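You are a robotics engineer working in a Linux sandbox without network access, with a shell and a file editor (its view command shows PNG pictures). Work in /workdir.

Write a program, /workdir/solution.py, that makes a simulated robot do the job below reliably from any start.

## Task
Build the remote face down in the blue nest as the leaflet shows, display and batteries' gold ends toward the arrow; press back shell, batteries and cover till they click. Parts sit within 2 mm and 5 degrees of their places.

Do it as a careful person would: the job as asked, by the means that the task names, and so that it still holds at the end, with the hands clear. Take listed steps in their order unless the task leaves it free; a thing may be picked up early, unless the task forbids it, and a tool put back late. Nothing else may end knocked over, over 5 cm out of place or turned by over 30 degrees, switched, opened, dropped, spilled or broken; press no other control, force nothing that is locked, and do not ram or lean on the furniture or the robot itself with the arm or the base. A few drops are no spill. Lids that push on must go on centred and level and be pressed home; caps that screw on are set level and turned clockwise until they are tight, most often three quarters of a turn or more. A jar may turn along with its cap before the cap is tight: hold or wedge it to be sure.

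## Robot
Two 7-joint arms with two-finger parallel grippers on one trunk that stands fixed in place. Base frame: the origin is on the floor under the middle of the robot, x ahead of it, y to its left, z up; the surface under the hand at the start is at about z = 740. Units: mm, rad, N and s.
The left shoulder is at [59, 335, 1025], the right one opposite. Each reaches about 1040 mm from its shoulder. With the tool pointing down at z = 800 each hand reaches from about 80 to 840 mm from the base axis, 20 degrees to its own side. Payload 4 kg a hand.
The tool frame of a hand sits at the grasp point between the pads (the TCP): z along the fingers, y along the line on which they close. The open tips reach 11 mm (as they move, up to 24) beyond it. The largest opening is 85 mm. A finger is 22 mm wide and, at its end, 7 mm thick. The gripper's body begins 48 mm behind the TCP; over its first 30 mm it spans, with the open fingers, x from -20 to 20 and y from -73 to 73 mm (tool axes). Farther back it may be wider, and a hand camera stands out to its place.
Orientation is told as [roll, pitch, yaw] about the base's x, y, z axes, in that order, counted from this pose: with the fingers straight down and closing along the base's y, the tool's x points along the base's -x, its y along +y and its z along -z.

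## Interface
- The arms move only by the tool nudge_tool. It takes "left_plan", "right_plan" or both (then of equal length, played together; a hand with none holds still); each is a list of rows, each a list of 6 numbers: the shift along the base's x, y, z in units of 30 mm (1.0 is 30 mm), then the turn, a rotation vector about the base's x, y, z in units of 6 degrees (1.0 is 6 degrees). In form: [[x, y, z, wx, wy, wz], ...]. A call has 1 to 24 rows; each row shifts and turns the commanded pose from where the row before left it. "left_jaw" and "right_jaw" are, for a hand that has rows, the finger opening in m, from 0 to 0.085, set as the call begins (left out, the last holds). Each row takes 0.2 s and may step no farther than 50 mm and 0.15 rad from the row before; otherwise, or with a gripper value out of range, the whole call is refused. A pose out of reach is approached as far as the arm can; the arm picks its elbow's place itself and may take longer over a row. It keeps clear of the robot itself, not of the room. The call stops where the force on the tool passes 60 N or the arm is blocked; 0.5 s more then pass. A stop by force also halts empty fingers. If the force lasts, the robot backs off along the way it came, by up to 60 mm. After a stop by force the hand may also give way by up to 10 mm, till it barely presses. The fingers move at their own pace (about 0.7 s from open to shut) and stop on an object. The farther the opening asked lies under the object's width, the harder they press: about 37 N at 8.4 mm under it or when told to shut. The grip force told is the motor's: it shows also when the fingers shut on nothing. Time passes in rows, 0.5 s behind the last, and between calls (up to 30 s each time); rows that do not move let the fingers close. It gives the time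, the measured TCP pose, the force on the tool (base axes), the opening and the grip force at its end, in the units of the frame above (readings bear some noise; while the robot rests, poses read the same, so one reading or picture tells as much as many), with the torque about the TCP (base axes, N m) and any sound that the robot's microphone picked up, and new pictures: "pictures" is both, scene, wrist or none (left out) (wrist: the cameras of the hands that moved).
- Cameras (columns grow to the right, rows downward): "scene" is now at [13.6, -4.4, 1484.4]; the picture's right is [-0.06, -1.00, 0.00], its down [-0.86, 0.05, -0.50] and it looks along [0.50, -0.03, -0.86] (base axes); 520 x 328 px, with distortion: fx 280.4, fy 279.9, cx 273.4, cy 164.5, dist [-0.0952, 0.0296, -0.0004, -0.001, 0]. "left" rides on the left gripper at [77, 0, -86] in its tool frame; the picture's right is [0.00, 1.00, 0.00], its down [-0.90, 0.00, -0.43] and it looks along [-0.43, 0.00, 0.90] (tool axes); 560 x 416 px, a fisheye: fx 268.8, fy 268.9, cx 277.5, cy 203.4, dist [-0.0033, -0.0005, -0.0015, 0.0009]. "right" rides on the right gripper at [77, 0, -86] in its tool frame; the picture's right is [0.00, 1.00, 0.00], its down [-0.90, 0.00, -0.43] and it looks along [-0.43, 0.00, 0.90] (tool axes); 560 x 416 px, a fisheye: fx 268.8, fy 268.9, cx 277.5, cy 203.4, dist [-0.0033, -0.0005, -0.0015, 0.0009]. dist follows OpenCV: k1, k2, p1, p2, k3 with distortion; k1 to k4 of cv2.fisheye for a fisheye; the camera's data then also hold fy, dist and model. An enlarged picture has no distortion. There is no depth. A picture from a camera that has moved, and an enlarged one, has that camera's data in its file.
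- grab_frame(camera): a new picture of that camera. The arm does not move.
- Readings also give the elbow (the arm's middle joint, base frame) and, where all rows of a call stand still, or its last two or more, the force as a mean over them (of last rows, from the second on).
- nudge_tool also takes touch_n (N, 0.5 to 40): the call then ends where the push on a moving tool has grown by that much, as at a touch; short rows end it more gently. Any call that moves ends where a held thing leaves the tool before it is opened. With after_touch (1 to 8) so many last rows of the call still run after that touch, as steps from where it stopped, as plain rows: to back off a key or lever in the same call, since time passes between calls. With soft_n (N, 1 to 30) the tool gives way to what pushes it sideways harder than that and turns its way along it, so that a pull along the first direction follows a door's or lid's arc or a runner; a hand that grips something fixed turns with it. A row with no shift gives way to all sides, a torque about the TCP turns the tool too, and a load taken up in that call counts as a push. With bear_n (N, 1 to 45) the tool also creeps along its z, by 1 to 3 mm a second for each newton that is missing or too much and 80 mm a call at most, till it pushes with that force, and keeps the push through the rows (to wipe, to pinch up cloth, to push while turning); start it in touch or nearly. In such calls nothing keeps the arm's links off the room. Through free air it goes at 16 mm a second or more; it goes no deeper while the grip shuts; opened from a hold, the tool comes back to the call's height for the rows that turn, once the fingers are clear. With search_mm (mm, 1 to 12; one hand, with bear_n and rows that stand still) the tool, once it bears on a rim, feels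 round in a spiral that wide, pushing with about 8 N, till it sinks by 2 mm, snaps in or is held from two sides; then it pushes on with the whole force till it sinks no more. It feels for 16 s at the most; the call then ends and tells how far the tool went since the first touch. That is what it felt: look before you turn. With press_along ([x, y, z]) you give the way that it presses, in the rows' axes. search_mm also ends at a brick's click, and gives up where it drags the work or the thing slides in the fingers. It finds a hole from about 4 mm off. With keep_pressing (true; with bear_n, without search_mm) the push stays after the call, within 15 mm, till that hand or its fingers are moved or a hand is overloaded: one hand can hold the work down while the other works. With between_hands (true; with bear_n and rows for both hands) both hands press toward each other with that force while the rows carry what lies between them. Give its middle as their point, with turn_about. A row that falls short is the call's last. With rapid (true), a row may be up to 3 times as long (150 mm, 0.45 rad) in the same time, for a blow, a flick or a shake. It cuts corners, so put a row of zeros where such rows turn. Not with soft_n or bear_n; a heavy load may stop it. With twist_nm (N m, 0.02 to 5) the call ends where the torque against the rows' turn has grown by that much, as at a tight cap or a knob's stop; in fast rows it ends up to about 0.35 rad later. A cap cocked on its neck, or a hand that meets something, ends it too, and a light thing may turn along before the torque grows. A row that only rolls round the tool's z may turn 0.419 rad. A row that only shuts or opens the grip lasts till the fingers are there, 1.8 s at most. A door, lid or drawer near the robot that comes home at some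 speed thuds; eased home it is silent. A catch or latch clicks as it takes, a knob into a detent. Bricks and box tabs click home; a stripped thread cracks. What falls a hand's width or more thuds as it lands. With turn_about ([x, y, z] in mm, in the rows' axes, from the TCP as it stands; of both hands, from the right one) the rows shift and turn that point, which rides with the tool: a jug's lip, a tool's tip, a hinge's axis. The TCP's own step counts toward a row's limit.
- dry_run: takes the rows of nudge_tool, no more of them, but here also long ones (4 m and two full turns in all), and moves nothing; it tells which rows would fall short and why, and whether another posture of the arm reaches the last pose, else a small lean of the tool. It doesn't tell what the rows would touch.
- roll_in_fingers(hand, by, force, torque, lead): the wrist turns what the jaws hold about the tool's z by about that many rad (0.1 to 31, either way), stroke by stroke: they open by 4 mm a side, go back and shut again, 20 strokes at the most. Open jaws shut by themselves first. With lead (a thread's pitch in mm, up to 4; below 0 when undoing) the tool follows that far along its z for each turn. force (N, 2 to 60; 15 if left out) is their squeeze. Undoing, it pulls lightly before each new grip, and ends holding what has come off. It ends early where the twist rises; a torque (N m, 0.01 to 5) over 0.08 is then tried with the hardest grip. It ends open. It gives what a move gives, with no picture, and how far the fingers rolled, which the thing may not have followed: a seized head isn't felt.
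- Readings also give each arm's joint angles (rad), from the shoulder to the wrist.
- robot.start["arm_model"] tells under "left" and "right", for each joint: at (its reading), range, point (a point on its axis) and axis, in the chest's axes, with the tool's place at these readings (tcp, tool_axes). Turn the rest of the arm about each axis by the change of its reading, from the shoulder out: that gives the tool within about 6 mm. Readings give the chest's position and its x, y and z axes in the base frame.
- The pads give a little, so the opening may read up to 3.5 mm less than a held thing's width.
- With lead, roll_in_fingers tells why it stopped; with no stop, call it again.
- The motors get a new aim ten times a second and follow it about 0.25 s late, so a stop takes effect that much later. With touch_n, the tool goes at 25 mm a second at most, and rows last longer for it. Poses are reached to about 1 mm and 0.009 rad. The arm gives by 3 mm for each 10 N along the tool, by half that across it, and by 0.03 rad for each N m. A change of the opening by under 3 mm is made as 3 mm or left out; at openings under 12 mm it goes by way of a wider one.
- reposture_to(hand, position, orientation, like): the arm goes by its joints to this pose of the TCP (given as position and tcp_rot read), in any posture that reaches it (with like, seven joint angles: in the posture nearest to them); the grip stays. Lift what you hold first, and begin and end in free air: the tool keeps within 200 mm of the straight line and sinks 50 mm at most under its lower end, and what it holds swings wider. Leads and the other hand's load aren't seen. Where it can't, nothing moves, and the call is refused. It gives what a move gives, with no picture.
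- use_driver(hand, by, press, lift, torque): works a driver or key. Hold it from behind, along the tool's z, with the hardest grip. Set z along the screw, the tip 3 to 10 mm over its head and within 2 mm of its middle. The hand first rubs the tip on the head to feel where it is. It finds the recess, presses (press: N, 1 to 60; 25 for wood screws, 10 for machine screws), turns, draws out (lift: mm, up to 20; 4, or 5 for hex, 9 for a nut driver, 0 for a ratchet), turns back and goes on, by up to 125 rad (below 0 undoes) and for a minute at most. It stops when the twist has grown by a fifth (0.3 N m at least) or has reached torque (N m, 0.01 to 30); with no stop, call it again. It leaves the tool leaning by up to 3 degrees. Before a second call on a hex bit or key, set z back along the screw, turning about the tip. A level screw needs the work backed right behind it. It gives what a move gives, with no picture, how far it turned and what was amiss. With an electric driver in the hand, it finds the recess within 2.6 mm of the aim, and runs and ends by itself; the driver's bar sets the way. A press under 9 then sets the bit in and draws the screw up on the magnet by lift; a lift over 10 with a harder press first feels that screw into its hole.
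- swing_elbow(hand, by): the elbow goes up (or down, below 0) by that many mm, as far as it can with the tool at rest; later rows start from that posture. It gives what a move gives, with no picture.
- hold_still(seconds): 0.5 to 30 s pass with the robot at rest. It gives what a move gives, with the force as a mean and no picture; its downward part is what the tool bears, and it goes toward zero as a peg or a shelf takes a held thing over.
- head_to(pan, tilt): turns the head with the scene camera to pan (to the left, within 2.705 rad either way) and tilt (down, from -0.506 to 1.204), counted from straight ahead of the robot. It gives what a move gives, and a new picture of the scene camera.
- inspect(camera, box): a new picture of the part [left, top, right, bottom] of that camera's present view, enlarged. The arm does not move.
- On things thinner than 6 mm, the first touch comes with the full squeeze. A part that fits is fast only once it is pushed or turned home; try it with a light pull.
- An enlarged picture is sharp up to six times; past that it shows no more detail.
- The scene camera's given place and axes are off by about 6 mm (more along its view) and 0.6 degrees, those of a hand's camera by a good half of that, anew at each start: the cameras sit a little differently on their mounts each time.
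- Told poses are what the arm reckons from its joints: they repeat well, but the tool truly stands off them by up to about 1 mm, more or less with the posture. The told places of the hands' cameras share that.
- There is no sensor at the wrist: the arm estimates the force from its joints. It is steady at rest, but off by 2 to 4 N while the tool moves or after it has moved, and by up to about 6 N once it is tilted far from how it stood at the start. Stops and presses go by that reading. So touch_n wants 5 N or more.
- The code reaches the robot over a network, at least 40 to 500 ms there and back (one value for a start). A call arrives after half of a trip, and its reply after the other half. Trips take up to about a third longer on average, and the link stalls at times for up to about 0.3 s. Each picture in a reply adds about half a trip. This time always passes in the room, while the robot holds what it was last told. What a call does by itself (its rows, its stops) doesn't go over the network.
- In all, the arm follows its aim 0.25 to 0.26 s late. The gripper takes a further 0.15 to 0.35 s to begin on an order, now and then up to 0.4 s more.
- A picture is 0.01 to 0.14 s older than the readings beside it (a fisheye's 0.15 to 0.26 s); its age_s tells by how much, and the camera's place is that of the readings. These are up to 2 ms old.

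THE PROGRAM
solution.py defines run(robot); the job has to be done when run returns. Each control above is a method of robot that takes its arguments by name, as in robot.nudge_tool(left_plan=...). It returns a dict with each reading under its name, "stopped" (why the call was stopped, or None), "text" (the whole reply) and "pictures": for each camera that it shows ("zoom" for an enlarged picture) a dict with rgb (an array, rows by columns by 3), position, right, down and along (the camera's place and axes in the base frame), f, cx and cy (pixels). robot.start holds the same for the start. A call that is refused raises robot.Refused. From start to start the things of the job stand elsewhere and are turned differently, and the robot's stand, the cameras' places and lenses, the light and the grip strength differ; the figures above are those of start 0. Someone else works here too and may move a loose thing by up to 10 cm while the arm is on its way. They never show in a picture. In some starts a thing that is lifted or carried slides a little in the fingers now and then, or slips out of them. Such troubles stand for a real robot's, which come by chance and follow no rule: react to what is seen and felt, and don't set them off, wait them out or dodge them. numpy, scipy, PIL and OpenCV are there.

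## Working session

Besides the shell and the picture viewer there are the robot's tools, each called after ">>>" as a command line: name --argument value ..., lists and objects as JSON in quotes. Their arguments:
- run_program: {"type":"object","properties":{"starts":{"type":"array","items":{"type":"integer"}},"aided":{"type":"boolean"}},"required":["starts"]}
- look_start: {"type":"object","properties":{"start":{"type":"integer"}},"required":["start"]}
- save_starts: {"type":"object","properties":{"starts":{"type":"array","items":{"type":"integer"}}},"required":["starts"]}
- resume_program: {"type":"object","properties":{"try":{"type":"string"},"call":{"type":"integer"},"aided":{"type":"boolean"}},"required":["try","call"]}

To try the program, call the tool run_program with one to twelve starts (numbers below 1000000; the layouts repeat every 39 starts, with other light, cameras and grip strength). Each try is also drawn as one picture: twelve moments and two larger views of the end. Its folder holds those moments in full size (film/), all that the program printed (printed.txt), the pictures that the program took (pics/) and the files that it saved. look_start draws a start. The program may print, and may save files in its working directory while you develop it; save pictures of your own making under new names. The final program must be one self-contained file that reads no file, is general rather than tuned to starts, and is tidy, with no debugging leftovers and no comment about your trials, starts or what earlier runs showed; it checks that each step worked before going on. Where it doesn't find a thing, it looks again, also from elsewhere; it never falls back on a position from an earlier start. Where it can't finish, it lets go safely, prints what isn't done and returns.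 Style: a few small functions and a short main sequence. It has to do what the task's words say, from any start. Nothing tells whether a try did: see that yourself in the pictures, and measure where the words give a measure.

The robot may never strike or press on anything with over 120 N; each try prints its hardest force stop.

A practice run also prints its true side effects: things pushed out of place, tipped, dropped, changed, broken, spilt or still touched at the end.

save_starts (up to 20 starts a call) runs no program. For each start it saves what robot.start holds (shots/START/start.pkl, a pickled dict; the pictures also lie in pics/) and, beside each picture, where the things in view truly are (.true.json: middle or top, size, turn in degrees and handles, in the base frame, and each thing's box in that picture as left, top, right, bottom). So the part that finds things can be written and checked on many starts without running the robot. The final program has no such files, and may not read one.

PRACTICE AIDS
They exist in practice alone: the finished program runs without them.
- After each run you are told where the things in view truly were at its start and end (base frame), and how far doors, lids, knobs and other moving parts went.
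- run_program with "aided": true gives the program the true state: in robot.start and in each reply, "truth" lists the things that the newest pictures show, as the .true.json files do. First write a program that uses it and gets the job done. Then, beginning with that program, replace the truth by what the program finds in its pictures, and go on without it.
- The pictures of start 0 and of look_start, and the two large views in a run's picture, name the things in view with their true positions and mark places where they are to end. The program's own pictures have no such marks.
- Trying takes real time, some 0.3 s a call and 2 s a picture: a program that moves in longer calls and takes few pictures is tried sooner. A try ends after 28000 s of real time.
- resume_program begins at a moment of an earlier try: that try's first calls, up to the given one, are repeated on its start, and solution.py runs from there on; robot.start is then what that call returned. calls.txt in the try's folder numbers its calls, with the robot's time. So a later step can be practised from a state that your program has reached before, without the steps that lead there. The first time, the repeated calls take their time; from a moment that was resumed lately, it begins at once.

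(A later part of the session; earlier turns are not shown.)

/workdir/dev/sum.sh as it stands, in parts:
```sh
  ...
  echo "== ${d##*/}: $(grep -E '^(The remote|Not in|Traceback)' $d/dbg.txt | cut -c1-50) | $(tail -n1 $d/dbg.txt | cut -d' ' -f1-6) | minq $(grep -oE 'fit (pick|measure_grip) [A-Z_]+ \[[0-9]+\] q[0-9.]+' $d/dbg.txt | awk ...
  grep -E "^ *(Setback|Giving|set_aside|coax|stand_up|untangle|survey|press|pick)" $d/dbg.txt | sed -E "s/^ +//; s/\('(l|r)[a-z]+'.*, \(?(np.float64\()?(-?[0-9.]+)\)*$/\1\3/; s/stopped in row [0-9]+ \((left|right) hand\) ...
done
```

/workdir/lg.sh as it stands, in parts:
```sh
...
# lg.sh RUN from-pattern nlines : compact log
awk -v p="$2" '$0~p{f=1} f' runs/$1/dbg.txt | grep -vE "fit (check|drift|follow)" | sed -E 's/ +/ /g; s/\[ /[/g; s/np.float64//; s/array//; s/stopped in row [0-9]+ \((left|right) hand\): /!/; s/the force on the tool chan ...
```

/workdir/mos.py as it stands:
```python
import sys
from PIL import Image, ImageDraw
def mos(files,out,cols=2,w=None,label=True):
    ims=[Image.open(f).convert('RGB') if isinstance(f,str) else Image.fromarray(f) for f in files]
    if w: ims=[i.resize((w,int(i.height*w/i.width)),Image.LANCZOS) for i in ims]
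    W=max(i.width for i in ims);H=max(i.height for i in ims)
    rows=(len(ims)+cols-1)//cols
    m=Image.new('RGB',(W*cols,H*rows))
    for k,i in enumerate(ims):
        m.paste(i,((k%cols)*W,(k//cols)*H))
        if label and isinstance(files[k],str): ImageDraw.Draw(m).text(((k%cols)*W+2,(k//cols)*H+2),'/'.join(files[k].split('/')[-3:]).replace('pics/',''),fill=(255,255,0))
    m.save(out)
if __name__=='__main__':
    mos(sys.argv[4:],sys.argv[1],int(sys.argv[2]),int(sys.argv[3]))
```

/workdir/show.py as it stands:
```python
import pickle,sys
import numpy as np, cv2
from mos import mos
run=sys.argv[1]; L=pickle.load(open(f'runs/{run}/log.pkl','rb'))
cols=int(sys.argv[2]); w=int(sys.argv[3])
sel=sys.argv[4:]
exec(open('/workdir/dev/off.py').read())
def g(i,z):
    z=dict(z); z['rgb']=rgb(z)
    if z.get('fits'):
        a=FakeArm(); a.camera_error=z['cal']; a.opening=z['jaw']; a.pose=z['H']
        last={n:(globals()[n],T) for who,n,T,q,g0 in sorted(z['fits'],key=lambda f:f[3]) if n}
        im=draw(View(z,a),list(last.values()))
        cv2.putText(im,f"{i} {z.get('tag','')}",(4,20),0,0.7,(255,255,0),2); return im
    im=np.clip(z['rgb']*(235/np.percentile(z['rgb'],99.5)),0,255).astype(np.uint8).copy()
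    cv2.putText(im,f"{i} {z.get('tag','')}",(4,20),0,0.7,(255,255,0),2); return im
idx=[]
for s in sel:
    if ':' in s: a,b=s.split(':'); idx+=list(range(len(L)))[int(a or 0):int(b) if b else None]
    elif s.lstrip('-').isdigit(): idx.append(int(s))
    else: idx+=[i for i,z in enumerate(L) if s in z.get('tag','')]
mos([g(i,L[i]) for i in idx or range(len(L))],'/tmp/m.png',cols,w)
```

```bash
cd /workdir && grep -vE "fit (drift|follow)|unfold|locate" runs/058_start69/dbg.txt | sed -E 's/ +/ /g; s/\[ /[/g; s/np.float64//; s/array//; s/stopped in row [0-9]+ \((left|right) hand\): /!/; s/the force on the tool changed.*/touch/' | cut -c1-140 | awk '/^pick display/{f=1} f' | head -110
```

```text
pick display ('left', ([-14. , 0. , 23.2, 180. , 0. , 0. ]), 38, (0.1))
 fit pick DISPLAY [27] q0.85 [49.8 215.2 0.5 0.1 -0.3 -0.2] d [-0.6 -0.6 -0. 0.1 -0. 0. ]
 mv l t198 [36. 215.3 22.5 179.8 0.2 0.2] miss [0.4 0.1 -0.4] F [0.0, -0.6, 1.9] w 44.4 0.2 
 mv l t200 [35.8 215.1 23. -179.9 0.3 0.2] miss F [-0.1, -0.3, 1.7] w 38.0 17.1 
insert 
 fit measure_grip DISPLAY [28] q0.88 [44.8 -0.6 26.5 0.4 -0.1 -0.1] d [0.1 0. 0.1 0.3 0.2 0.1]
 fit measure_grip DISPLAY [28] q0.89 [44.9 -0.6 26.6 0.4 -0.3 0.1] d [0.2 0.1 0.2 0.3 0.1 0.3]
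 fit measure_grip DISPLAY [29] q0.94 [44.5 -0.1 11.2 -0.1 0.4 -0.1] d [-0. -0.4 0.1 0. 0.1 0.1]
 fit measure_grip DISPLAY [29] q0.94 [44.7 -0.1 11.4 -0.1 0.2 0.1] d [0.1 -0.4 0.3 -0. -0.1 0.2]
 mv l t211 [30.9 0.6 26.6 179.6 0.3 0.2] miss [0.4 0.2 6.7] F [1.2, -1.6, 2.7] w 38.0 17.2 !touch
 mv l t214 [29.9 0.5 27. 179.6 0.3 0.2] miss F [2.2, -1.9, 0.4] w 43.2 0.0 
 fit check DISPLAY [30, 31] q0.88 [44.3 0.4 1.1 -0.2 -1.6 0.5] d [-0.2 0.5 0.4 -0.2 -1.6 0.5]
 => display DISPLAY [44.6 -0.2 0.8 -0.2 -1.4 0.6] off [-0.4 0.2 0.1 -0.3 -1.4 0.6]
 fit check KEYPAD [32, 33] q1.00 [-168.8 -38.7 -11.8 144.1 0.5 0.2] d [0.7 -1. 0.6 0. 0.4 0.2]
 => keypad KEYPAD [-168.8 -38.7 -11.8 144.1 0.5 0.2] 
pick keypad ('left', ([0., 0., 23., -0., 0., 0.]), 42.5, (-0.0))
 fit pick KEYPAD [34] q0.99 [-169.3 -39.2 -11.8 144.1 0.5 0.2] d [0.1 0.8 -0. 0. 0. -0. ]
 mv l t241 [-169. -39.3 10.3 144. 0.5 0.1] miss [0.4 -0.3 -0.2] F [1.7, -0.2, 1.9] w 48.8 0.0 
 mv l t244 [-169.1 -39.3 10.3 144. 0.5 0.1] miss F [1.3, -0.1, 1.6] w 41.6 6.8 
insert 
 fit measure_grip KEYPAD [35] q0.97 [-13.6 -0.1 25.3 0.3 0.1 0.1] d [-0.1 0.6 0. -0.1 -0. 0. ]
 fit measure_grip KEYPAD [35] q0.97 [-13.7 -0.1 25.3 0.3 0.1 0.1] d [-0.2 0.6 0. -0.1 0. 0. ]
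 fit measure_grip KEYPAD [36] q0.97 [-13.1 0.5 10.2 -0. 0. -0. ] d [0.2 0.1 -0. 0.1 0. 0. ]
 fit measure_grip KEYPAD [36] q0.97 [-12.8 0.5 9.9 -0.1 -0.2 -0.1] d [0.4 0.1 -0.3 0.1 -0.1 -0.1]
 mv l t258 [-13.5 -0.5 26.2 -0.1 0. 0. ] miss [0.2 -0.4 8.2] F [-1.0, -0.6, 4.9] w 41.6 7.2 !touch
 mv l t262 [-13.4 0.5 27.5 -0.1 0. -0.1] miss F [0.0, -1.6, 3.0] w 48.0 0.1 
 fit check KEYPAD [37, 38] q0.74 [-13.1 0.2 -0.7 0. 0.6 -0.2] d [0.1 -0.3 0.2 -0. 0.6 -0.2]
 => keypad KEYPAD [-13.5 -0.1 -0.6 -0. 0.5 -0.2] off [-0.3 -0.1 0.3 -0. 0.5 -0.2]
 fit check WINDOW [39, 40] q0.99 [-1. -285.7 -8.1 -19. 0.2 -0.6] d [0.2 0.4 -0.5 -0.8 0.1 0.3]
 => infrared window WINDOW [-1. -285.7 -8.1 -19. 0.2 -0.6] 
pick infrared window ('right', ([1.4, -0. , 29.5, 0. , -12. , -0. ]), 18, (0.2))
 fit pick WINDOW [41] q0.98 [-0.9 -285.5 -8.1 -19.1 0.2 -0.6] d [0. 0.3 -0. -0.1 -0. 0. ]
 mv r t291 [0.5 -285.4 20.6 -19.2 -11.8 -0.6] miss [-0.2 0.3 -0.1] F [-0.6, 2.5, 1.3] w 24.0 0.0 
 mv r t293 [0.4 -285.5 20.8 -19.2 -11.8 -0.5] miss F [-0.4, 2.3, 1.9] w 18.0 17.6 
insert 
 fit measure_grip WINDOW [42] q0.92 [73.6 0.4 27.8 -0.4 0.1 -0.1] d [1.1 -0. -0. -0. -0. 0. ]
 fit measure_grip WINDOW [42] q0.93 [73.9 0.4 27.6 -0.5 -0.4 -0.1] d [1.4 -0. -0.2 -0.2 -0.5 0. ]
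 fit measure_grip WINDOW [43] q0.64 [71.5 -0.7 12.8 -0.1 0.1 -0.1] d [-0.9 0. -0.1 -0.2 -0. 0. ]
 fit measure_grip WINDOW [43] q0.64 [71.5 -0.7 12.7 -1.3 -0.2 -0.1] d [-0.8 0. -0.2 -1.5 -0.3 0. ]
 mv r t307 [73.5 -0.2 30.4 0. -12. 0.1] miss [-0.1 0. 1.7] F [-1.0, 1.3, 4.8] w 18.0 17.8 
 mv r t309 [73.6 -0. 28.4 0. -12. 0.1] miss F [-1.1, 1.4, 2.0] w 23.2 0.1 
 fit check WINDOW [44, 45] q1.00 [72.1 0.5 2. 0.5 0. -0.3] d [-0.7 0.6 -0. 0.6 0. -0.4]
 => infrared window WINDOW [72. 0.6 2. 0.6 0. -0.3] off [-0.1 0.4 -0. 0.4 0. -0.3]
 fit check BOARD [46, 47] q0.93 [-9.1 372.7 -5.9 101.9 5.7 0.3] d [0.8 -0.4 0.7 -0. 0.3 -0.3]
 => circuit board BOARD [-9.1 372.7 -5.9 101.9 5.7 0.3] 
pick circuit board ('left', ([4.6, 0. , 29. , 0. , 0. , -0. ]), 8, (-0.3))
 fit pick BOARD [48] q0.92 [-9.7 372.3 -5.9 101.9 5.7 0.3] d [-0.2 0.7 -0. -0. 0. -0. ]
 mv l t342 [-11.2 380.2 21.4 102.2 5.7 0.1] miss [-0.1 0.6 -0.4] F [-0.4, -0.7, 3.3] w 14.0 0.0 
 mv l t344 [-11.1 380.2 21.7 102.1 5.7 0. ] miss F [-0.4, -0.7, 3.4] w 8.0 36.4 
insert 
 fit measure_grip BOARD [49] q0.93 [-1.1 0.7 30.8 -0.1 0.1 0.1] d [0.4 0.6 0. -0.3 -0. -0. ]
 fit measure_grip BOARD [49] q0.94 [-1.1 0.8 30.8 -0.1 0.1 -0.5] d [0.4 0.7 0. -0.2 0. -0.6]
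 fit measure_grip BOARD [50] q0.95 [-0.8 0.6 15.4 -0. 0.2 0.1] d [-0.3 0.1 -0.2 0.1 0.1 -0. ]
 fit measure_grip BOARD [50] q0.95 [-0.7 0.7 15.2 0. 0.3 -0.4] d [-0.2 0.2 -0.4 0.1 0.2 -0.5]
 mv l t358 [4.2 -0.2 35.6 0.7 -0.1 -0.3] miss [0.3 -0.4 5.3] F [-0.4, -0.4, 2.4] w 8.0 37.4 !touch
 mv l t361 [3.3 0.8 36.8 0.7 -0.1 -0.3] miss F [0.9, -1.3, 0.7] w 12.4 0.0 
 fit check BOARD [51, 52] q0.98 [-1.5 0.8 8. 0.2 0.6 0.2] d [-0.4 0.1 3. 0.1 0.6 0.2]
 => circuit board BOARD [-1.9 0.4 8. 0.2 0.4 0.3] off [-0.7 0.2 3. -0. 0.4 0.3]
pick circuit board ('left', ([4.6, -0. , 29. , 0. , 0. , 0. ]), 8, (0.1))
 fit pick BOARD [53] q0.79 [-1.8 1.4 8. 0.5 0.4 0.3] d [0.1 1. 0. 0.3 0. 0. ]
 mv l t378 [2.7 2. 35.6 0.6 0.6 0.2] miss [-0.2 0.7 -0.6] F [0.0, -0.3, 1.5] w 14.4 0.1 
 mv l t380 [3.5 1.5 36.1 0.6 0.5 0.5] miss F [0.4, -0.3, 1.6] w 8.0 36.9 
insert 
 fit measure_grip BOARD [54] q0.96 [-1.1 1.3 30.3 0.6 -0.2 0.2] d [0.1 0.8 -0.4 0.2 -0.3 0. ]
 fit measure_grip BOARD [54] q0.96 [-1.1 1.3 29.9 0.7 -0.3 0.4] d [0.2 0.9 -0.9 0.3 -0.4 0.2]
 fit measure_grip BOARD [55] q0.94 [-1. 1.1 15.5 0.2 -0.2 0.1] d [0.3 -0. -0.1 0. 0. -0. ]
 fit measure_grip BOARD [55] q0.94 [-0.9 1.2 15.5 0.2 -0.1 -1.1] d [0.3 0. -0.2 0.1 0.1 -1.3]
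 mv l t390 [4.5 -0. 36.2 0. 0.7 -0.1] miss [0.9 -0. 5.6] F [-0.8, -1.6, 2.7] w 8.0 36.9 !touch
 mv l t393 [2.3 -0.1 37.2 0. 0.2 0.4] miss F [1.0, 0.0, 1.6] w 12.4 0.1 
 fit check BOARD [56, 57] q0.96 [-3.1 0.7 7.9 0.1 -0.2 0.7] d [-1.9 -0.3 2.9 -0.1 -0.2 0.7]
 => circuit board BOARD [-3.2 0.2 8.1 -0. -0.1 0.7] off [-1.7 -0.5 3.1 0.1 -0.1 0.7]
pick circuit board ('left', ([4.6, 0. , 29. , 0. , 0. , -0. ]), 8, (0.1))
 fit pick BOARD [58] q0.73 [-2.5 0.7 8.1 0.2 -0. 0.7] d [0.7 0.5 -0. 0.2 0. -0. ]
 mv l t413 [2.4 0.7 35.7 0.4 -0.2 0.7] miss [0.4 0.4 -0.7] F [0.4, 0.1, 2.4] w 14.0 0.0 
 mv l t416 [2.3 0.7 35.6 0.4 -0.2 0.7] miss F [0.4, 0.1, 2.4] w 8.0 36.6 
insert 
 fit measure_grip BOARD [59] q0.90 [-1.7 1.1 30.6 -0.6 0.6 0.1] d [0.1 0.6 -0.2 -0.3 0.4 -0. ]
 fit measure_grip BOARD [59] q0.91 [-1.7 1.2 30.4 -0.5 0.8 -0.7] d [0.2 0.7 -0.5 -0.2 0.5 -0.9]
 fit measure_grip BOARD [60] q0.90 [-1.4 1.3 16.2 0. 0.2 0. ] d [-0.1 -0.1 -0.3 0.1 0.2 -0.1]
 fit measure_grip BOARD [60] q0.86 [-1.6 1.9 17.1 0.3 1.9 0.7] d [-0.4 0.5 0.6 0.4 1.8 0.6]
 mv l t426 [3.7 0.6 35.2 0.4 -1. 0.1] miss [0.6 -0.2 5.3] F [0.9, -1.8, 4.2] w 8.0 36.9 !touch
 mv l t429 [2.8 0.7 36. 0.4 -0.5 0.1] miss F [1.8, -1.8, 2.3] w 12.4 0.1 
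 fit check BOARD [61, 62] q1.00 [-2.2 0.8 7.5 -0.1 0.7 0.1] d [-0.7 -0.5 2.5 0. 0.7 0.1]
 => circuit board BOARD [-2.4 0.5 7.8 -0.1 0.6 0.1] off [-1.1 0.1 2.8 -0.1 0.6 0.1]
pick circuit board ('left', ([4.6, 0. , 29. , -0. , 0. , -0. ]), 8, (0.1))
 fit pick BOARD [63] q0.69 [-1.9 1.1 7.7 0.1 0.6 0.1] d [0.5 0.5 -0. 0.2 0. -0. ]
 mv l t445 [2.8 1.4 35.5 0. 0.7 -0.2] miss [-0.1 0.3 -0.5] F [-0.3, -0.4, 2.8] w 14.0 0.0 
 mv l t447 [2.9 1.2 35.9 0. 0.7 -0.3] miss F [-0.3, -0.4, 3.0] w 8.0 36.5 
insert 
 fit measure_grip BOARD [64] q0.94 [-1.8 0.9 30.9 -0.1 -0.1 0. ] d [-0.1 0.8 -0.1 -0.2 -0.2 -0. ]
 fit measure_grip BOARD [64] q0.94 [-1.8 0.9 30.9 -0.1 -0.1 -0.4] d [-0.1 0.9 -0.1 -0.1 -0.3 -0.4]
 fit measure_grip BOARD [65] q0.92 [-1. 0.8 16. 0. -0.1 -0. ] d [0.1 -0.2 -0.1 0.1 -0. -0. ]
 fit measure_grip BOARD [65] q0.92 [-1. 0.8 15.9 0. -0.1 -0.3] d [0.1 -0.2 -0.2 0.1 0. -0.3]
 mv l t457 [4.3 0.2 35.7 0. 0.3 -0.4] miss [0.9 -0.4 5.4] F [-0.7, -0.7, 3.2] w 8.0 36.7 !touch
 mv l t460 [2.8 1.5 36.3 0. 0.8 -0.4] miss F [1.3, -1.1, 0.6] w 12.4 0.0 
 fit check BOARD [66, 67] q0.96 [-2.9 1.8 7.9 -0.1 -0.1 0.5] d [-1.6 0.8 2.9 -0.1 -0.1 0.5]
 => circuit board BOARD [-2.9 1.3 8. -0.3 -0. 0.6] off [-1.5 0.6 3. -0.2 -0. 0.6]
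pick circuit board ('left', ([4.6, 0. , 29. , 0. , 0. , -0. ]), 8, (0.1))
 fit pick BOARD [68] q0.87 [-1.8 1.8 8. -0.1 0. 0.6] d [1.1 0.5 0. 0.1 0. 0. ]
 mv l t481 [2.5 1.5 36.1 -0.2 0. 0.8] miss [-0.2 -0. -0.2] F [-1.2, -1.4, 2.9] w 14.4 0.0 
 mv l t483 [2.3 1.5 35.9 -0.2 0. 0.8] miss F [-1.2, -1.6, 2.9] w 8.0 36.3 
insert 
 fit measure_grip BOARD [69] q0.94 [-1.9 1.1 30.8 -0.2 0.4 -0.4] d [-0.4 0.3 -0.2 -0.1 0.3 -0.1]
 fit measure_grip BOARD [69] q0.95 [-1.8 1.2 30.6 -0.2 0.5 -1.1] d [-0.3 0.3 -0.4 -0.1 0.3 -0.7]
 fit measure_grip BOARD [70] q0.90 [-1.1 1. 15.7 0.3 -0.2 0.1] d [0.1 0.5 -0. 0.1 0. -0. ]
 fit measure_grip BOARD [70] q0.91 [-1.1 1.1 15.6 0.4 -0.1 -0.4] d [0.1 0.6 -0.1 0.1 0.1 -0.5]
 mv l t493 [3.4 0.6 35.5 -0.2 -0.4 0.1] miss [0.6 0. 5.3] F [-1.8, -0.2, 2.0] w 8.0 36.9 !touch
 mv l t496 [2.1 0.8 35.8 -0.2 0. 0.1] miss F [-0.7, -0.4, 2.0] w 12.4 0.1 
 fit check BOARD [71, 72] q0.99 [-2.9 1.2 8. -0.1 0.8 -0.1] d [-1.4 -0.2 3. -0. 0.7 -0.1]
 => circuit board BOARD [-3.1 0.8 8. -0.1 0.7 -0. ] off [-1.8 0.4 3. -0.1 0.7 -0. ]
```

```bash
cd /workdir && python show.py 058_start69 3 560 30 37 43 44 49 50
```

```text
(no output)
```

View /tmp/m.png

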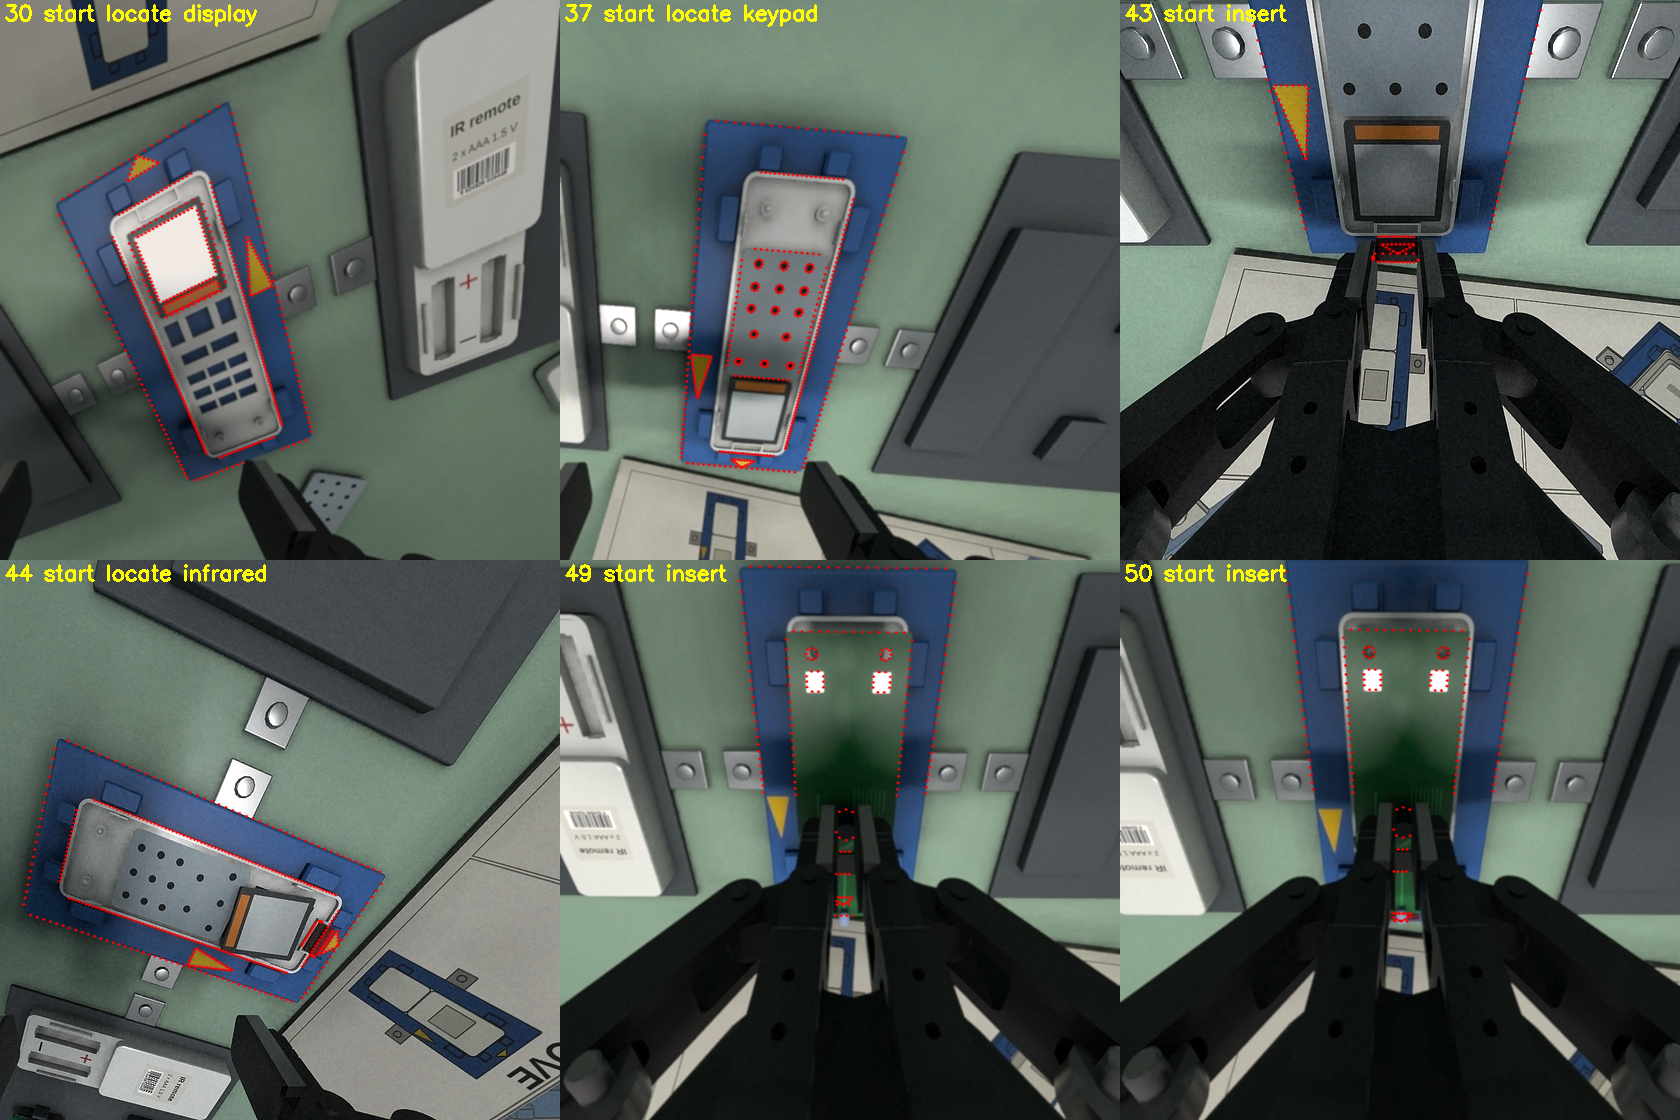

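```bash
cd /workdir; grep -vE "fit (drift|follow|check)|unfold|locate| mv " runs/058_start117/dbg.txt | sed -E 's/ +/ /g; s/\[ /[/g; s/np.float64//; s/array//; s/stopped in row [0-9]+ \((left|right) hand\): /!/; s/the force on the tool changed.*/touch/' | cut -c1-130 | grep -v "work_loose\|set_aside front\|brace\|=> front" | sed -n '14,90p'
```

```text
 => display DISPLAY [50.3 215. 0.4 -0.1 0.5 -1.1] 
untangle front shell 
 pick front shell ('left', ([-0. , -0. , 21.6, 0. , 0. , -0. ]), 50.6, (0.7))
 fit pick FRONT [22] q0.87 [28.7 182.1 0.3 -148. 0.3 -1.3] d [0.2 0.4 -0. -0. 0. 0. ]
 caught [-35.8 -16.4 0.6 148.3 0.6 -1.4] host [-236.5 -93.7 -12.1 0.1 0.2 -0.1]
 pick front shell ('right', ([-0. , 0. , 21.3, -0. , 0. , 0. ]), 50.6, (-0.0))
 fit pick FRONT [27] q0.86 [-235.9 -94. -12.1 0.4 0.2 -0.1] d [0.6 -0.4 0. 0.4 0.1 -0. ]
 caught [-35.6 -16.5 -0.1 148.2 -1.3 -2.5] host [-111.5 -73.4 -11.4 1.2 0.2 -1.2]
 push_out front shell 
 caught [-36.9 -21.9 0.3 149.2 0.8 -3.1] host [-121.4 -75. -11.6 3.9 -0.2 -1.8]
 pick front shell ('right', ([0. , -0. , 21.8, -0. , 0. , 0. ]), 50.6, (2.7))
 fit pick FRONT [36] q0.88 [-120.7 -74.5 -11.7 3.8 -0.1 -1.8] d [0.7 0.4 -0. -0.1 0.1 0. ]
 caught [-37. -22.2 -0.5 149. -1.1 -2.8] host [-109.6 -74.1 -11.7 0.4 -0.2 -3. ]
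 push_out front shell 
 caught [-36.7 -23. 0.8 149.8 1.5 -3.6] host [-114.8 -75.9 -11.8 4.6 -0.1 -0.8]
 push_out front shell 
 caught [-36.4 -23.5 0. 150. -4.3 -2.2] host [-119.3 -76.1 -11.4 5.1 -0.2 -2. ]
 push_out front shell 
 caught [-36.9 -23.7 1.1 150.3 1.8 -4.1] host [-128. -78.6 -10.2 4.8 -1.5 -0.5]
 pick front shell ('right', ([0. , 0. , 21.3, -0. , 0. , -0. ]), 50.6, (-0.0))
 fit pick FRONT [53] q0.89 [-127. -77.9 -10.1 4.8 -1.5 -0.5] d [1.1 0.6 0.1 -0. -0.1 -0. ]
 caught [-36.8 -24.1 -0.6 150.1 -2.6 -2.3] host [-110.4 -73.3 -11.5 0.9 -0.2 -2.3]
 push_out front shell 
 caught [-37.1 -24.8 -0.4 150.7 1.7 -5.6] host [-115.8 -74.6 -11.2 3.3 -0.1 -1.8]
 push_out front shell 
 caught [-55.1 -45.8 2. 164.5 -2. -6.1] host [-130.7 -77.3 -10.5 5.8 0.2 -2.2]
 pick front shell ('right', ([-12. , -0. , 21.3, 0. , 0. , 0. ]), 50.6, (0.3))
 fit pick FRONT [66] q0.14 [-128.5 -77.1 -10.4 5.6 0.2 -2.2] d [2.2 -0. 0. -0.1 0. -0. ]
Setback: the front shell has moved
 caught [-50.1 -47.2 -1.2 158.7 -0.8 -1.7] host [-173.3 -94.2 -7.3 16. -1.8 -0.8]
 pick front shell ('right', ([-12. , 0. , 21.3, 180. , 0. , 0. ]), 50.6, (0.3))
 fit pick FRONT [71] q0.11 [-173.3 -97.3 -7.3 15.8 -1.8 -0.8] d [-0.9 -2.9 -0. -0.2 -0. 0. ]
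Setback: the front shell has moved
 caught [-55.2 -46.8 11.6 155.6 3.8 7.6] host [-238. -157.5 -11.8 16.7 -0.4 0. ]
 pick front shell ('right', ([36. , -0. , 21.3, -0. , 0. , -0. ]), 50.6, (1.4))
 fit pick FRONT [80] q0.09 [-239.4 -157.7 -11.8 16.2 -0.4 0.1] d [-1.4 0.2 0. -0.5 -0. 0. ]
Setback: the front shell has moved
 caught [-54.7 -45.7 4.1 154.5 0.6 2.7] host [-288.6 -204.7 -7.4 16.8 -0.1 -6.1]
 pick front shell ('right', ([36. , -1. , 19.9, 180. , 0. , -3.1]), 50.6, (1.8))
 fit pick FRONT [89] q0.09 [-288. -204.5 -7.4 14.8 -0.3 -6.1] d [0.7 -0.1 -0. -2. -0. 0. ]
Setback: the front shell has moved
 => display DISPLAY [-394.2 -315.2 -8.9 164.6 4.4 2.3] 
 => display DISPLAY [-410.9 -334.8 -11.6 158.6 1. -2.7] 
untangle front shell 
 pick front shell ('right', ([55. , 0. , 21.3, 180. , 0. , 0. ]), 50.6, (3.7))
 fit pick FRONT [104] q0.29 [-375.4 -282.2 -6.9 10.6 -1.1 -8. ] d [-2.5 -0.9 0. 1.3 -0. 0. ]
Setback: the front shell has moved
 => display DISPLAY [-411.2 -334.9 -11.5 158.7 1.1 -2.9] 
 caught [-37.5 -38.7 -2.5 152.4 0.1 -5. ] host [-378.1 -292.2 -10.6 6.2 0.1 -2.4]
 pick front shell ('right', ([11.3, 0. , 22.8, 0. , 22. , 0. ]), 50.6, (4.0))
 fit pick FRONT [111] q0.98 [-377.9 -291.8 -10.7 6.2 0.1 -2.4] d [0.2 0.3 -0.1 -0.1 0. -0. ]
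 caught [-39. -38.5 -1.6 149. 3. -5. ] host [-110.1 -75.3 -9.6 0.7 -0.9 -2.1]
 push_out front shell 
 caught [-58.5 -42.8 10.7 148.6 -4.5 -2.1] host [-128.9 -130. -9.7 23.9 -1. -2.6]
 pick front shell ('right', ([-21.9, 0. , 22.5, 180. , 12. , 0. ]), 50.6, (4.2))
 fit pick FRONT [120] q0.11 [-127.7 -130.2 -9.7 24.1 -1. -2.6] d [1.1 -0.7 -0. 0.1 -0. 0. ]
Setback: the front shell has moved
 caught [-62.6 -51.5 -0.5 144.7 0.9 -5.4] host [-167.5 -170.3 -9. 30.3 -1. -2.7]
 => keypad KEYPAD [-209.4 29. -12. -90.1 -0.2 0.4] 
 set_aside keypad 
 pick keypad ('left', ([0., 0., 23., -0., 0., 0.]), 42.5, (-0.1))
 fit pick KEYPAD [127] q0.99 [-208.7 28.9 -12. -90.1 -0.2 0.4] d [0.1 0.7 -0. -0. 0. -0. ]
 caught [-46.5 -45.9 -0.8 140.3 2.3 -2.4] host [-213.4 -242.5 -11.1 35.9 -0.2 -1.9]
 pick front shell ('right', ([-2.1, -0. , 22.5, 180. , -12. , 0. ]), 50.6, (5.4))
 fit pick FRONT [132] q1.00 [-214.1 -242.1 -11.1 35.9 -0.2 -1.9] d [-0.3 0.7 -0. 0. 0.1 -0. ]
Setback: the right arm did not get through: !the held thing left the tool; the commanded pose is now the measured one
 => display DISPLAY [-224. -308.2 -11.2 176.1 0.3 0.3] 
pick front shell ('left', ([12. , 0. , 21.3, -0. , 0. , 0. ]), 50.6, (4.0))
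 fit pick FRONT [141] q1.00 [-147.6 -131.3 -10.1 21.6 -1.7 -0.4] d [0.7 1. -0.1 -0.3 0.1 -0. ]
insert 
 fit measure_grip FRONT [142] q0.96 [-0.3 -0.1 26. 0.6 0. 0.1] d [-0.2 -0. -0.2 0.3 -0.1 -0.2]
 fit measure_grip FRONT [142] q0.97 [-0.3 -0.1 25.9 0.6 -0. -0.1] d [-0.1 -0. -0.3 0.3 -0.1 -0.3]
 fit measure_grip FRONT [143] q0.99 [0.4 0.1 10.4 0.1 -0.1 -0. ] d [0.3 0.2 -0. 0.1 -0. -0.1]
 fit measure_grip FRONT [143] q0.99 [0.4 0.1 10.4 0.1 -0.1 -0.1] d [0.3 0.2 -0. 0.1 -0. -0.2]
 => display DISPLAY [-223.9 -308.2 -11.4 176. 0. 0.3] 
pick display ('right', ([-12.3, 0. , 24.4, 0. , -12. , 0. ]), 38, (0.6))
 fit pick DISPLAY [148] q0.92 [-224. -308.5 -11.4 176.1 0. 0.3] d [0.1 0.3 -0. 0. 0. -0. ]
```

```bash
cd /workdir && python show.py 058_start117 4 420 62 63 64 65 66 67 68 69 70 71 76 77; awk '/fit pick FRONT \[53\]/{f=1} f' runs/058_start117/dbg.txt | grep -E " mv |check" | sed -E 's/ +/ /g; s/\[ /[/g; s/stopped in row [0-9]+ \((left|right) hand\): /!/; s/the force on the tool changed.*/touch/; s/ w [0-9.]+ [0-9.]+//' | cut -c1-125 | sed -n '24,70p'
```

```text
 fit check DISPLAY [60, 61] q0.85 [-151.4 -101.5 -11. 154.1 2.7 -4.1] d [-0.1 0.8 0.2 0.8 4.2 -3.3]
 mv r t1060 [-160.9 -74.1 17.5 -86.5 20.1 0.2] miss [-0.2 0.3 5. ] F [0.6, -2.9, 0.9] !touch
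 mv r t1061 [-160.7 -74. 17. -86.5 20.2 0.2] miss [0.2 0.1 5.5] F [-2.0, -4.8, 10.3] 
 mv r t1066 [-160.8 -80.6 17. -85.1 22.3 1. ] miss [-1.6 21.4 5.5] F [3.5, 28.7, 2.7] 
 mv r t1069 [-161.5 -81.3 17. -84.7 22.9 1. ] miss [-2.7 27.6 6.5] F [3.2, 35.5, 2.7] 
 mv r t1091 [-165. -83.3 17.1 -84.7 22.8 0.6] miss [-6.4 27.5 7.6] F [-2.0, 34.2, 6.6] 
 mv r t1113 [-166.4 -85.3 17.2 -84.7 22.8 0.4] miss [-7.9 27.4 8.7] F [-4.0, 34.0, 9.4] 
 mv r t1134 [-166.7 -86.4 17.3 -84.7 22.9 0.4] miss [-8.2 27.5 8. ] F [-4.3, 33.9, 9.1] 
 mv r t1156 [-167. -87.8 17.4 -84.7 22.8 0.3] miss [-8.6 27.4 7.9] F [-5.3, 33.7, 9.7] 
 mv r t1177 [-167.1 -89.5 17.2 -84.7 22.8 0.3] miss [-8.8 27.3 7.4] F [-5.3, 34.0, 10.2] 
 mv r t1199 [-167.4 -90.6 17.7 -84.7 22.8 0.3] miss [-9.2 27.4 8.5] F [-5.0, 33.9, 10.0] 
 mv r t1220 [-167.2 -92.3 17.6 -84.6 22.8 0.3] miss [-9.1 27.3 8.1] F [-5.0, 34.0, 10.2] 
 mv r t1242 [-167.1 -93.7 17.5 -84.6 22.8 0.3] miss [-9.1 27.4 7.7] F [-5.3, 34.0, 10.2] 
 mv r t1264 [-167.1 -95.2 17.9 -84.6 22.8 0.3] miss [-9.2 27.3 7.7] F [-5.4, 34.0, 10.2] 
 mv r t1286 [-154.8 -119. 19.4 -86.5 20. 0.7] miss [3.6 -2. 6.2] F [2.2, -4.2, 11.8] 
 mv r t1288 [-155. -118.2 19.5 -86.4 20.1 0.8] miss [3.4 -1.2 6.3] F [2.0, -3.6, 11.2] 
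 mv r t1290 [-158.2 -117.7 37.6 -86.5 20.1 0.2] miss [0.2 -0.7 -0.6] F [1.6, -1.5, -0.3] 
 fit check FRONT [62, 63] q0.30 [-117.3 -76.3 -11.9 5.6 0.3 -4.6] d [-1.5 -1.6 -0.7 2.4 0.4 -2.8]
 fit check FRONT [62, 63] q0.60 [-130.7 -77.3 -10.5 5.8 0.2 -2.2] d [-0. 0. -0. 0.1 0. 0.2]
 fit check FRONT [62, 63] q0.39 [-119.8 -76.2 -10.3 6. -1.5 -1.9] d [-0.2 0.1 1. 0. 0.5 1.2]
 fit check FRONT [62, 63] q0.32 [-142.9 -77.1 1.3 -174. 1.1 -17.5] d [0.6 -0.4 0.7 -0.7 -1.1 -0.7]
 fit check DISPLAY [64, 65] q0.23 [-165.4 -103.8 -9.4 158.6 6.5 -2.8] d [1. -1.8 0.3 2.3 3.7 0.7]
 fit check DISPLAY [64, 65] q0.61 [-180.9 -128.3 -6.5 170.2 -1.6 -3.9] d [0. 0. 0. 0.1 -0.1 -0.1]
 fit check DISPLAY [64, 65] q0.26 [-150.8 -125. 3.2 -0.8 19.7 14.1] d [-0.5 0.3 -1.8 1.7 5.1 1.8]
 fit check DISPLAY [64, 65] q0.23 [-174.3 -113.4 1.2 155.6 -14.7 -15.4] d [-0.1 0.3 -2.2 2.9 -2. -3.7]
 fit check FRONT [67, 68] q0.12 [-131.3 -77.4 -9.7 6.8 -3.2 -0.9] d [-0.6 -0. 0.7 0.9 -3.4 1.4]
 fit check FRONT [67, 68] q0.51 [-173.3 -94.2 -7.3 16. -1.8 -0.8] d [-1.7 0.2 -2.4 -0.7 0.2 0.9]
 fit check FRONT [67, 68] q0.38 [-160.4 -91.2 -8.5 15.9 -0.4 0.5] d [0.1 0.3 2. -0.1 1.9 3.6]
 fit check FRONT [67, 68] q0.26 [-149.4 -86.6 -2.5 -163. 0.5 1.1] d [0.1 0.1 0.1 0.1 0.2 -0.3]
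 fit check DISPLAY [69, 70] q0.57 [-212.5 -154.6 -5.3 175.9 -2.3 -5.6] d [-1.2 1.1 1.2 -4.8 -1.7 0.2]
 fit check DISPLAY [69, 70] q0.62 [-208.4 -153.4 -9.4 174.7 1.2 -1.6] d [-0.1 0.1 0.2 -0.3 1. 0.1]
 fit check DISPLAY [69, 70] q0.60 [-211.9 -153.6 -0.2 175.1 3.3 -11.3] d [0.2 2.2 2.2 -7.2 6.1 -15.3]
 fit check DISPLAY [69, 70] q0.24 [-173.3 -160.4 -7.7 -5.8 -10.6 2.1] d [-0.4 1. 4.5 0.7 -3.9 4.2]
 fit check DISPLAY [69, 70] q0.24 [-176.1 -152.6 2.1 -3.8 -8.6 9.3] d [-0.6 1.4 4.5 -0.4 -3.5 0.4]
 fit check FRONT [72, 73] q0.09 [-170.3 -93.7 -2.8 15.3 -4.2 3.6] d [3.1 -0.4 4.4 -0.7 -2.4 4.3]
 fit check FRONT [72, 73] q0.54 [-208.4 -131.4 -13.9 16.3 1.1 -2.3] d [-0.1 0.1 -0.1 -0.1 0.1 -0.2]
 fit check FRONT [72, 73] q0.32 [-196.6 -127.9 -13.9 16.6 0. -2.5] d [0. 0. 0.1 -0. -0. 0. ]
 fit check FRONT [72, 73] q0.40 [-219. -134.8 -13.5 16.7 -0.1 0.1] d [0.7 0.1 1.3 -0.2 0.8 3.3]
 fit check FRONT [76, 77] q0.20 [-232. -147.7 4.5 15.4 8.3 -9.1] d [-3.2 0.8 6.1 -2. 9.1 -11.8]
 fit check FRONT [76, 77] q0.60 [-238. -157.5 -11.8 16.7 -0.4 0. ] d [-0. -0. 0.1 0. 0.1 0.1]
 fit check FRONT [76, 77] q0.39 [-251.5 -162.4 -7.6 16.7 -0. -5.6] d [-0.1 0.3 -0.1 -0. 0. -3.5]
 fit check FRONT [76, 77] q0.31 [-241.9 -160.4 -6.4 -163.3 -0. -5.4] d [-1.5 3.4 -6.2 0.6 1.4 5.7]
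 fit check FRONT [76, 77] q0.38 [-228. -155.2 -7.7 16.7 -0. -7.4] d [0.5 0.2 -0.2 0. 0.1 -2.4]
 fit check DISPLAY [78, 79] q0.60 [-274.3 -215.8 -9.6 173.1 0.4 -1.8] d [2. -1.3 3.8 -2.3 0.9 0. ]
 fit check DISPLAY [78, 79] q0.66 [-277.5 -218.3 -0.6 172.3 4.1 7.4] d [-0.1 0. 0.1 -0.3 0.6 0.2]
 fit check DISPLAY [78, 79] q0.55 [-278.2 -213.2 5.3 172.3 -2.6 -3.3] d [-0.3 0.2 -0.6 0.1 1.2 0.4]
 fit check DISPLAY [78, 79] q0.25 [-239.9 -220.6 0.9 -6.3 -6.9 10.2] d [1.5 -0.3 -2.3 -0.5 6.1 0. ]
```

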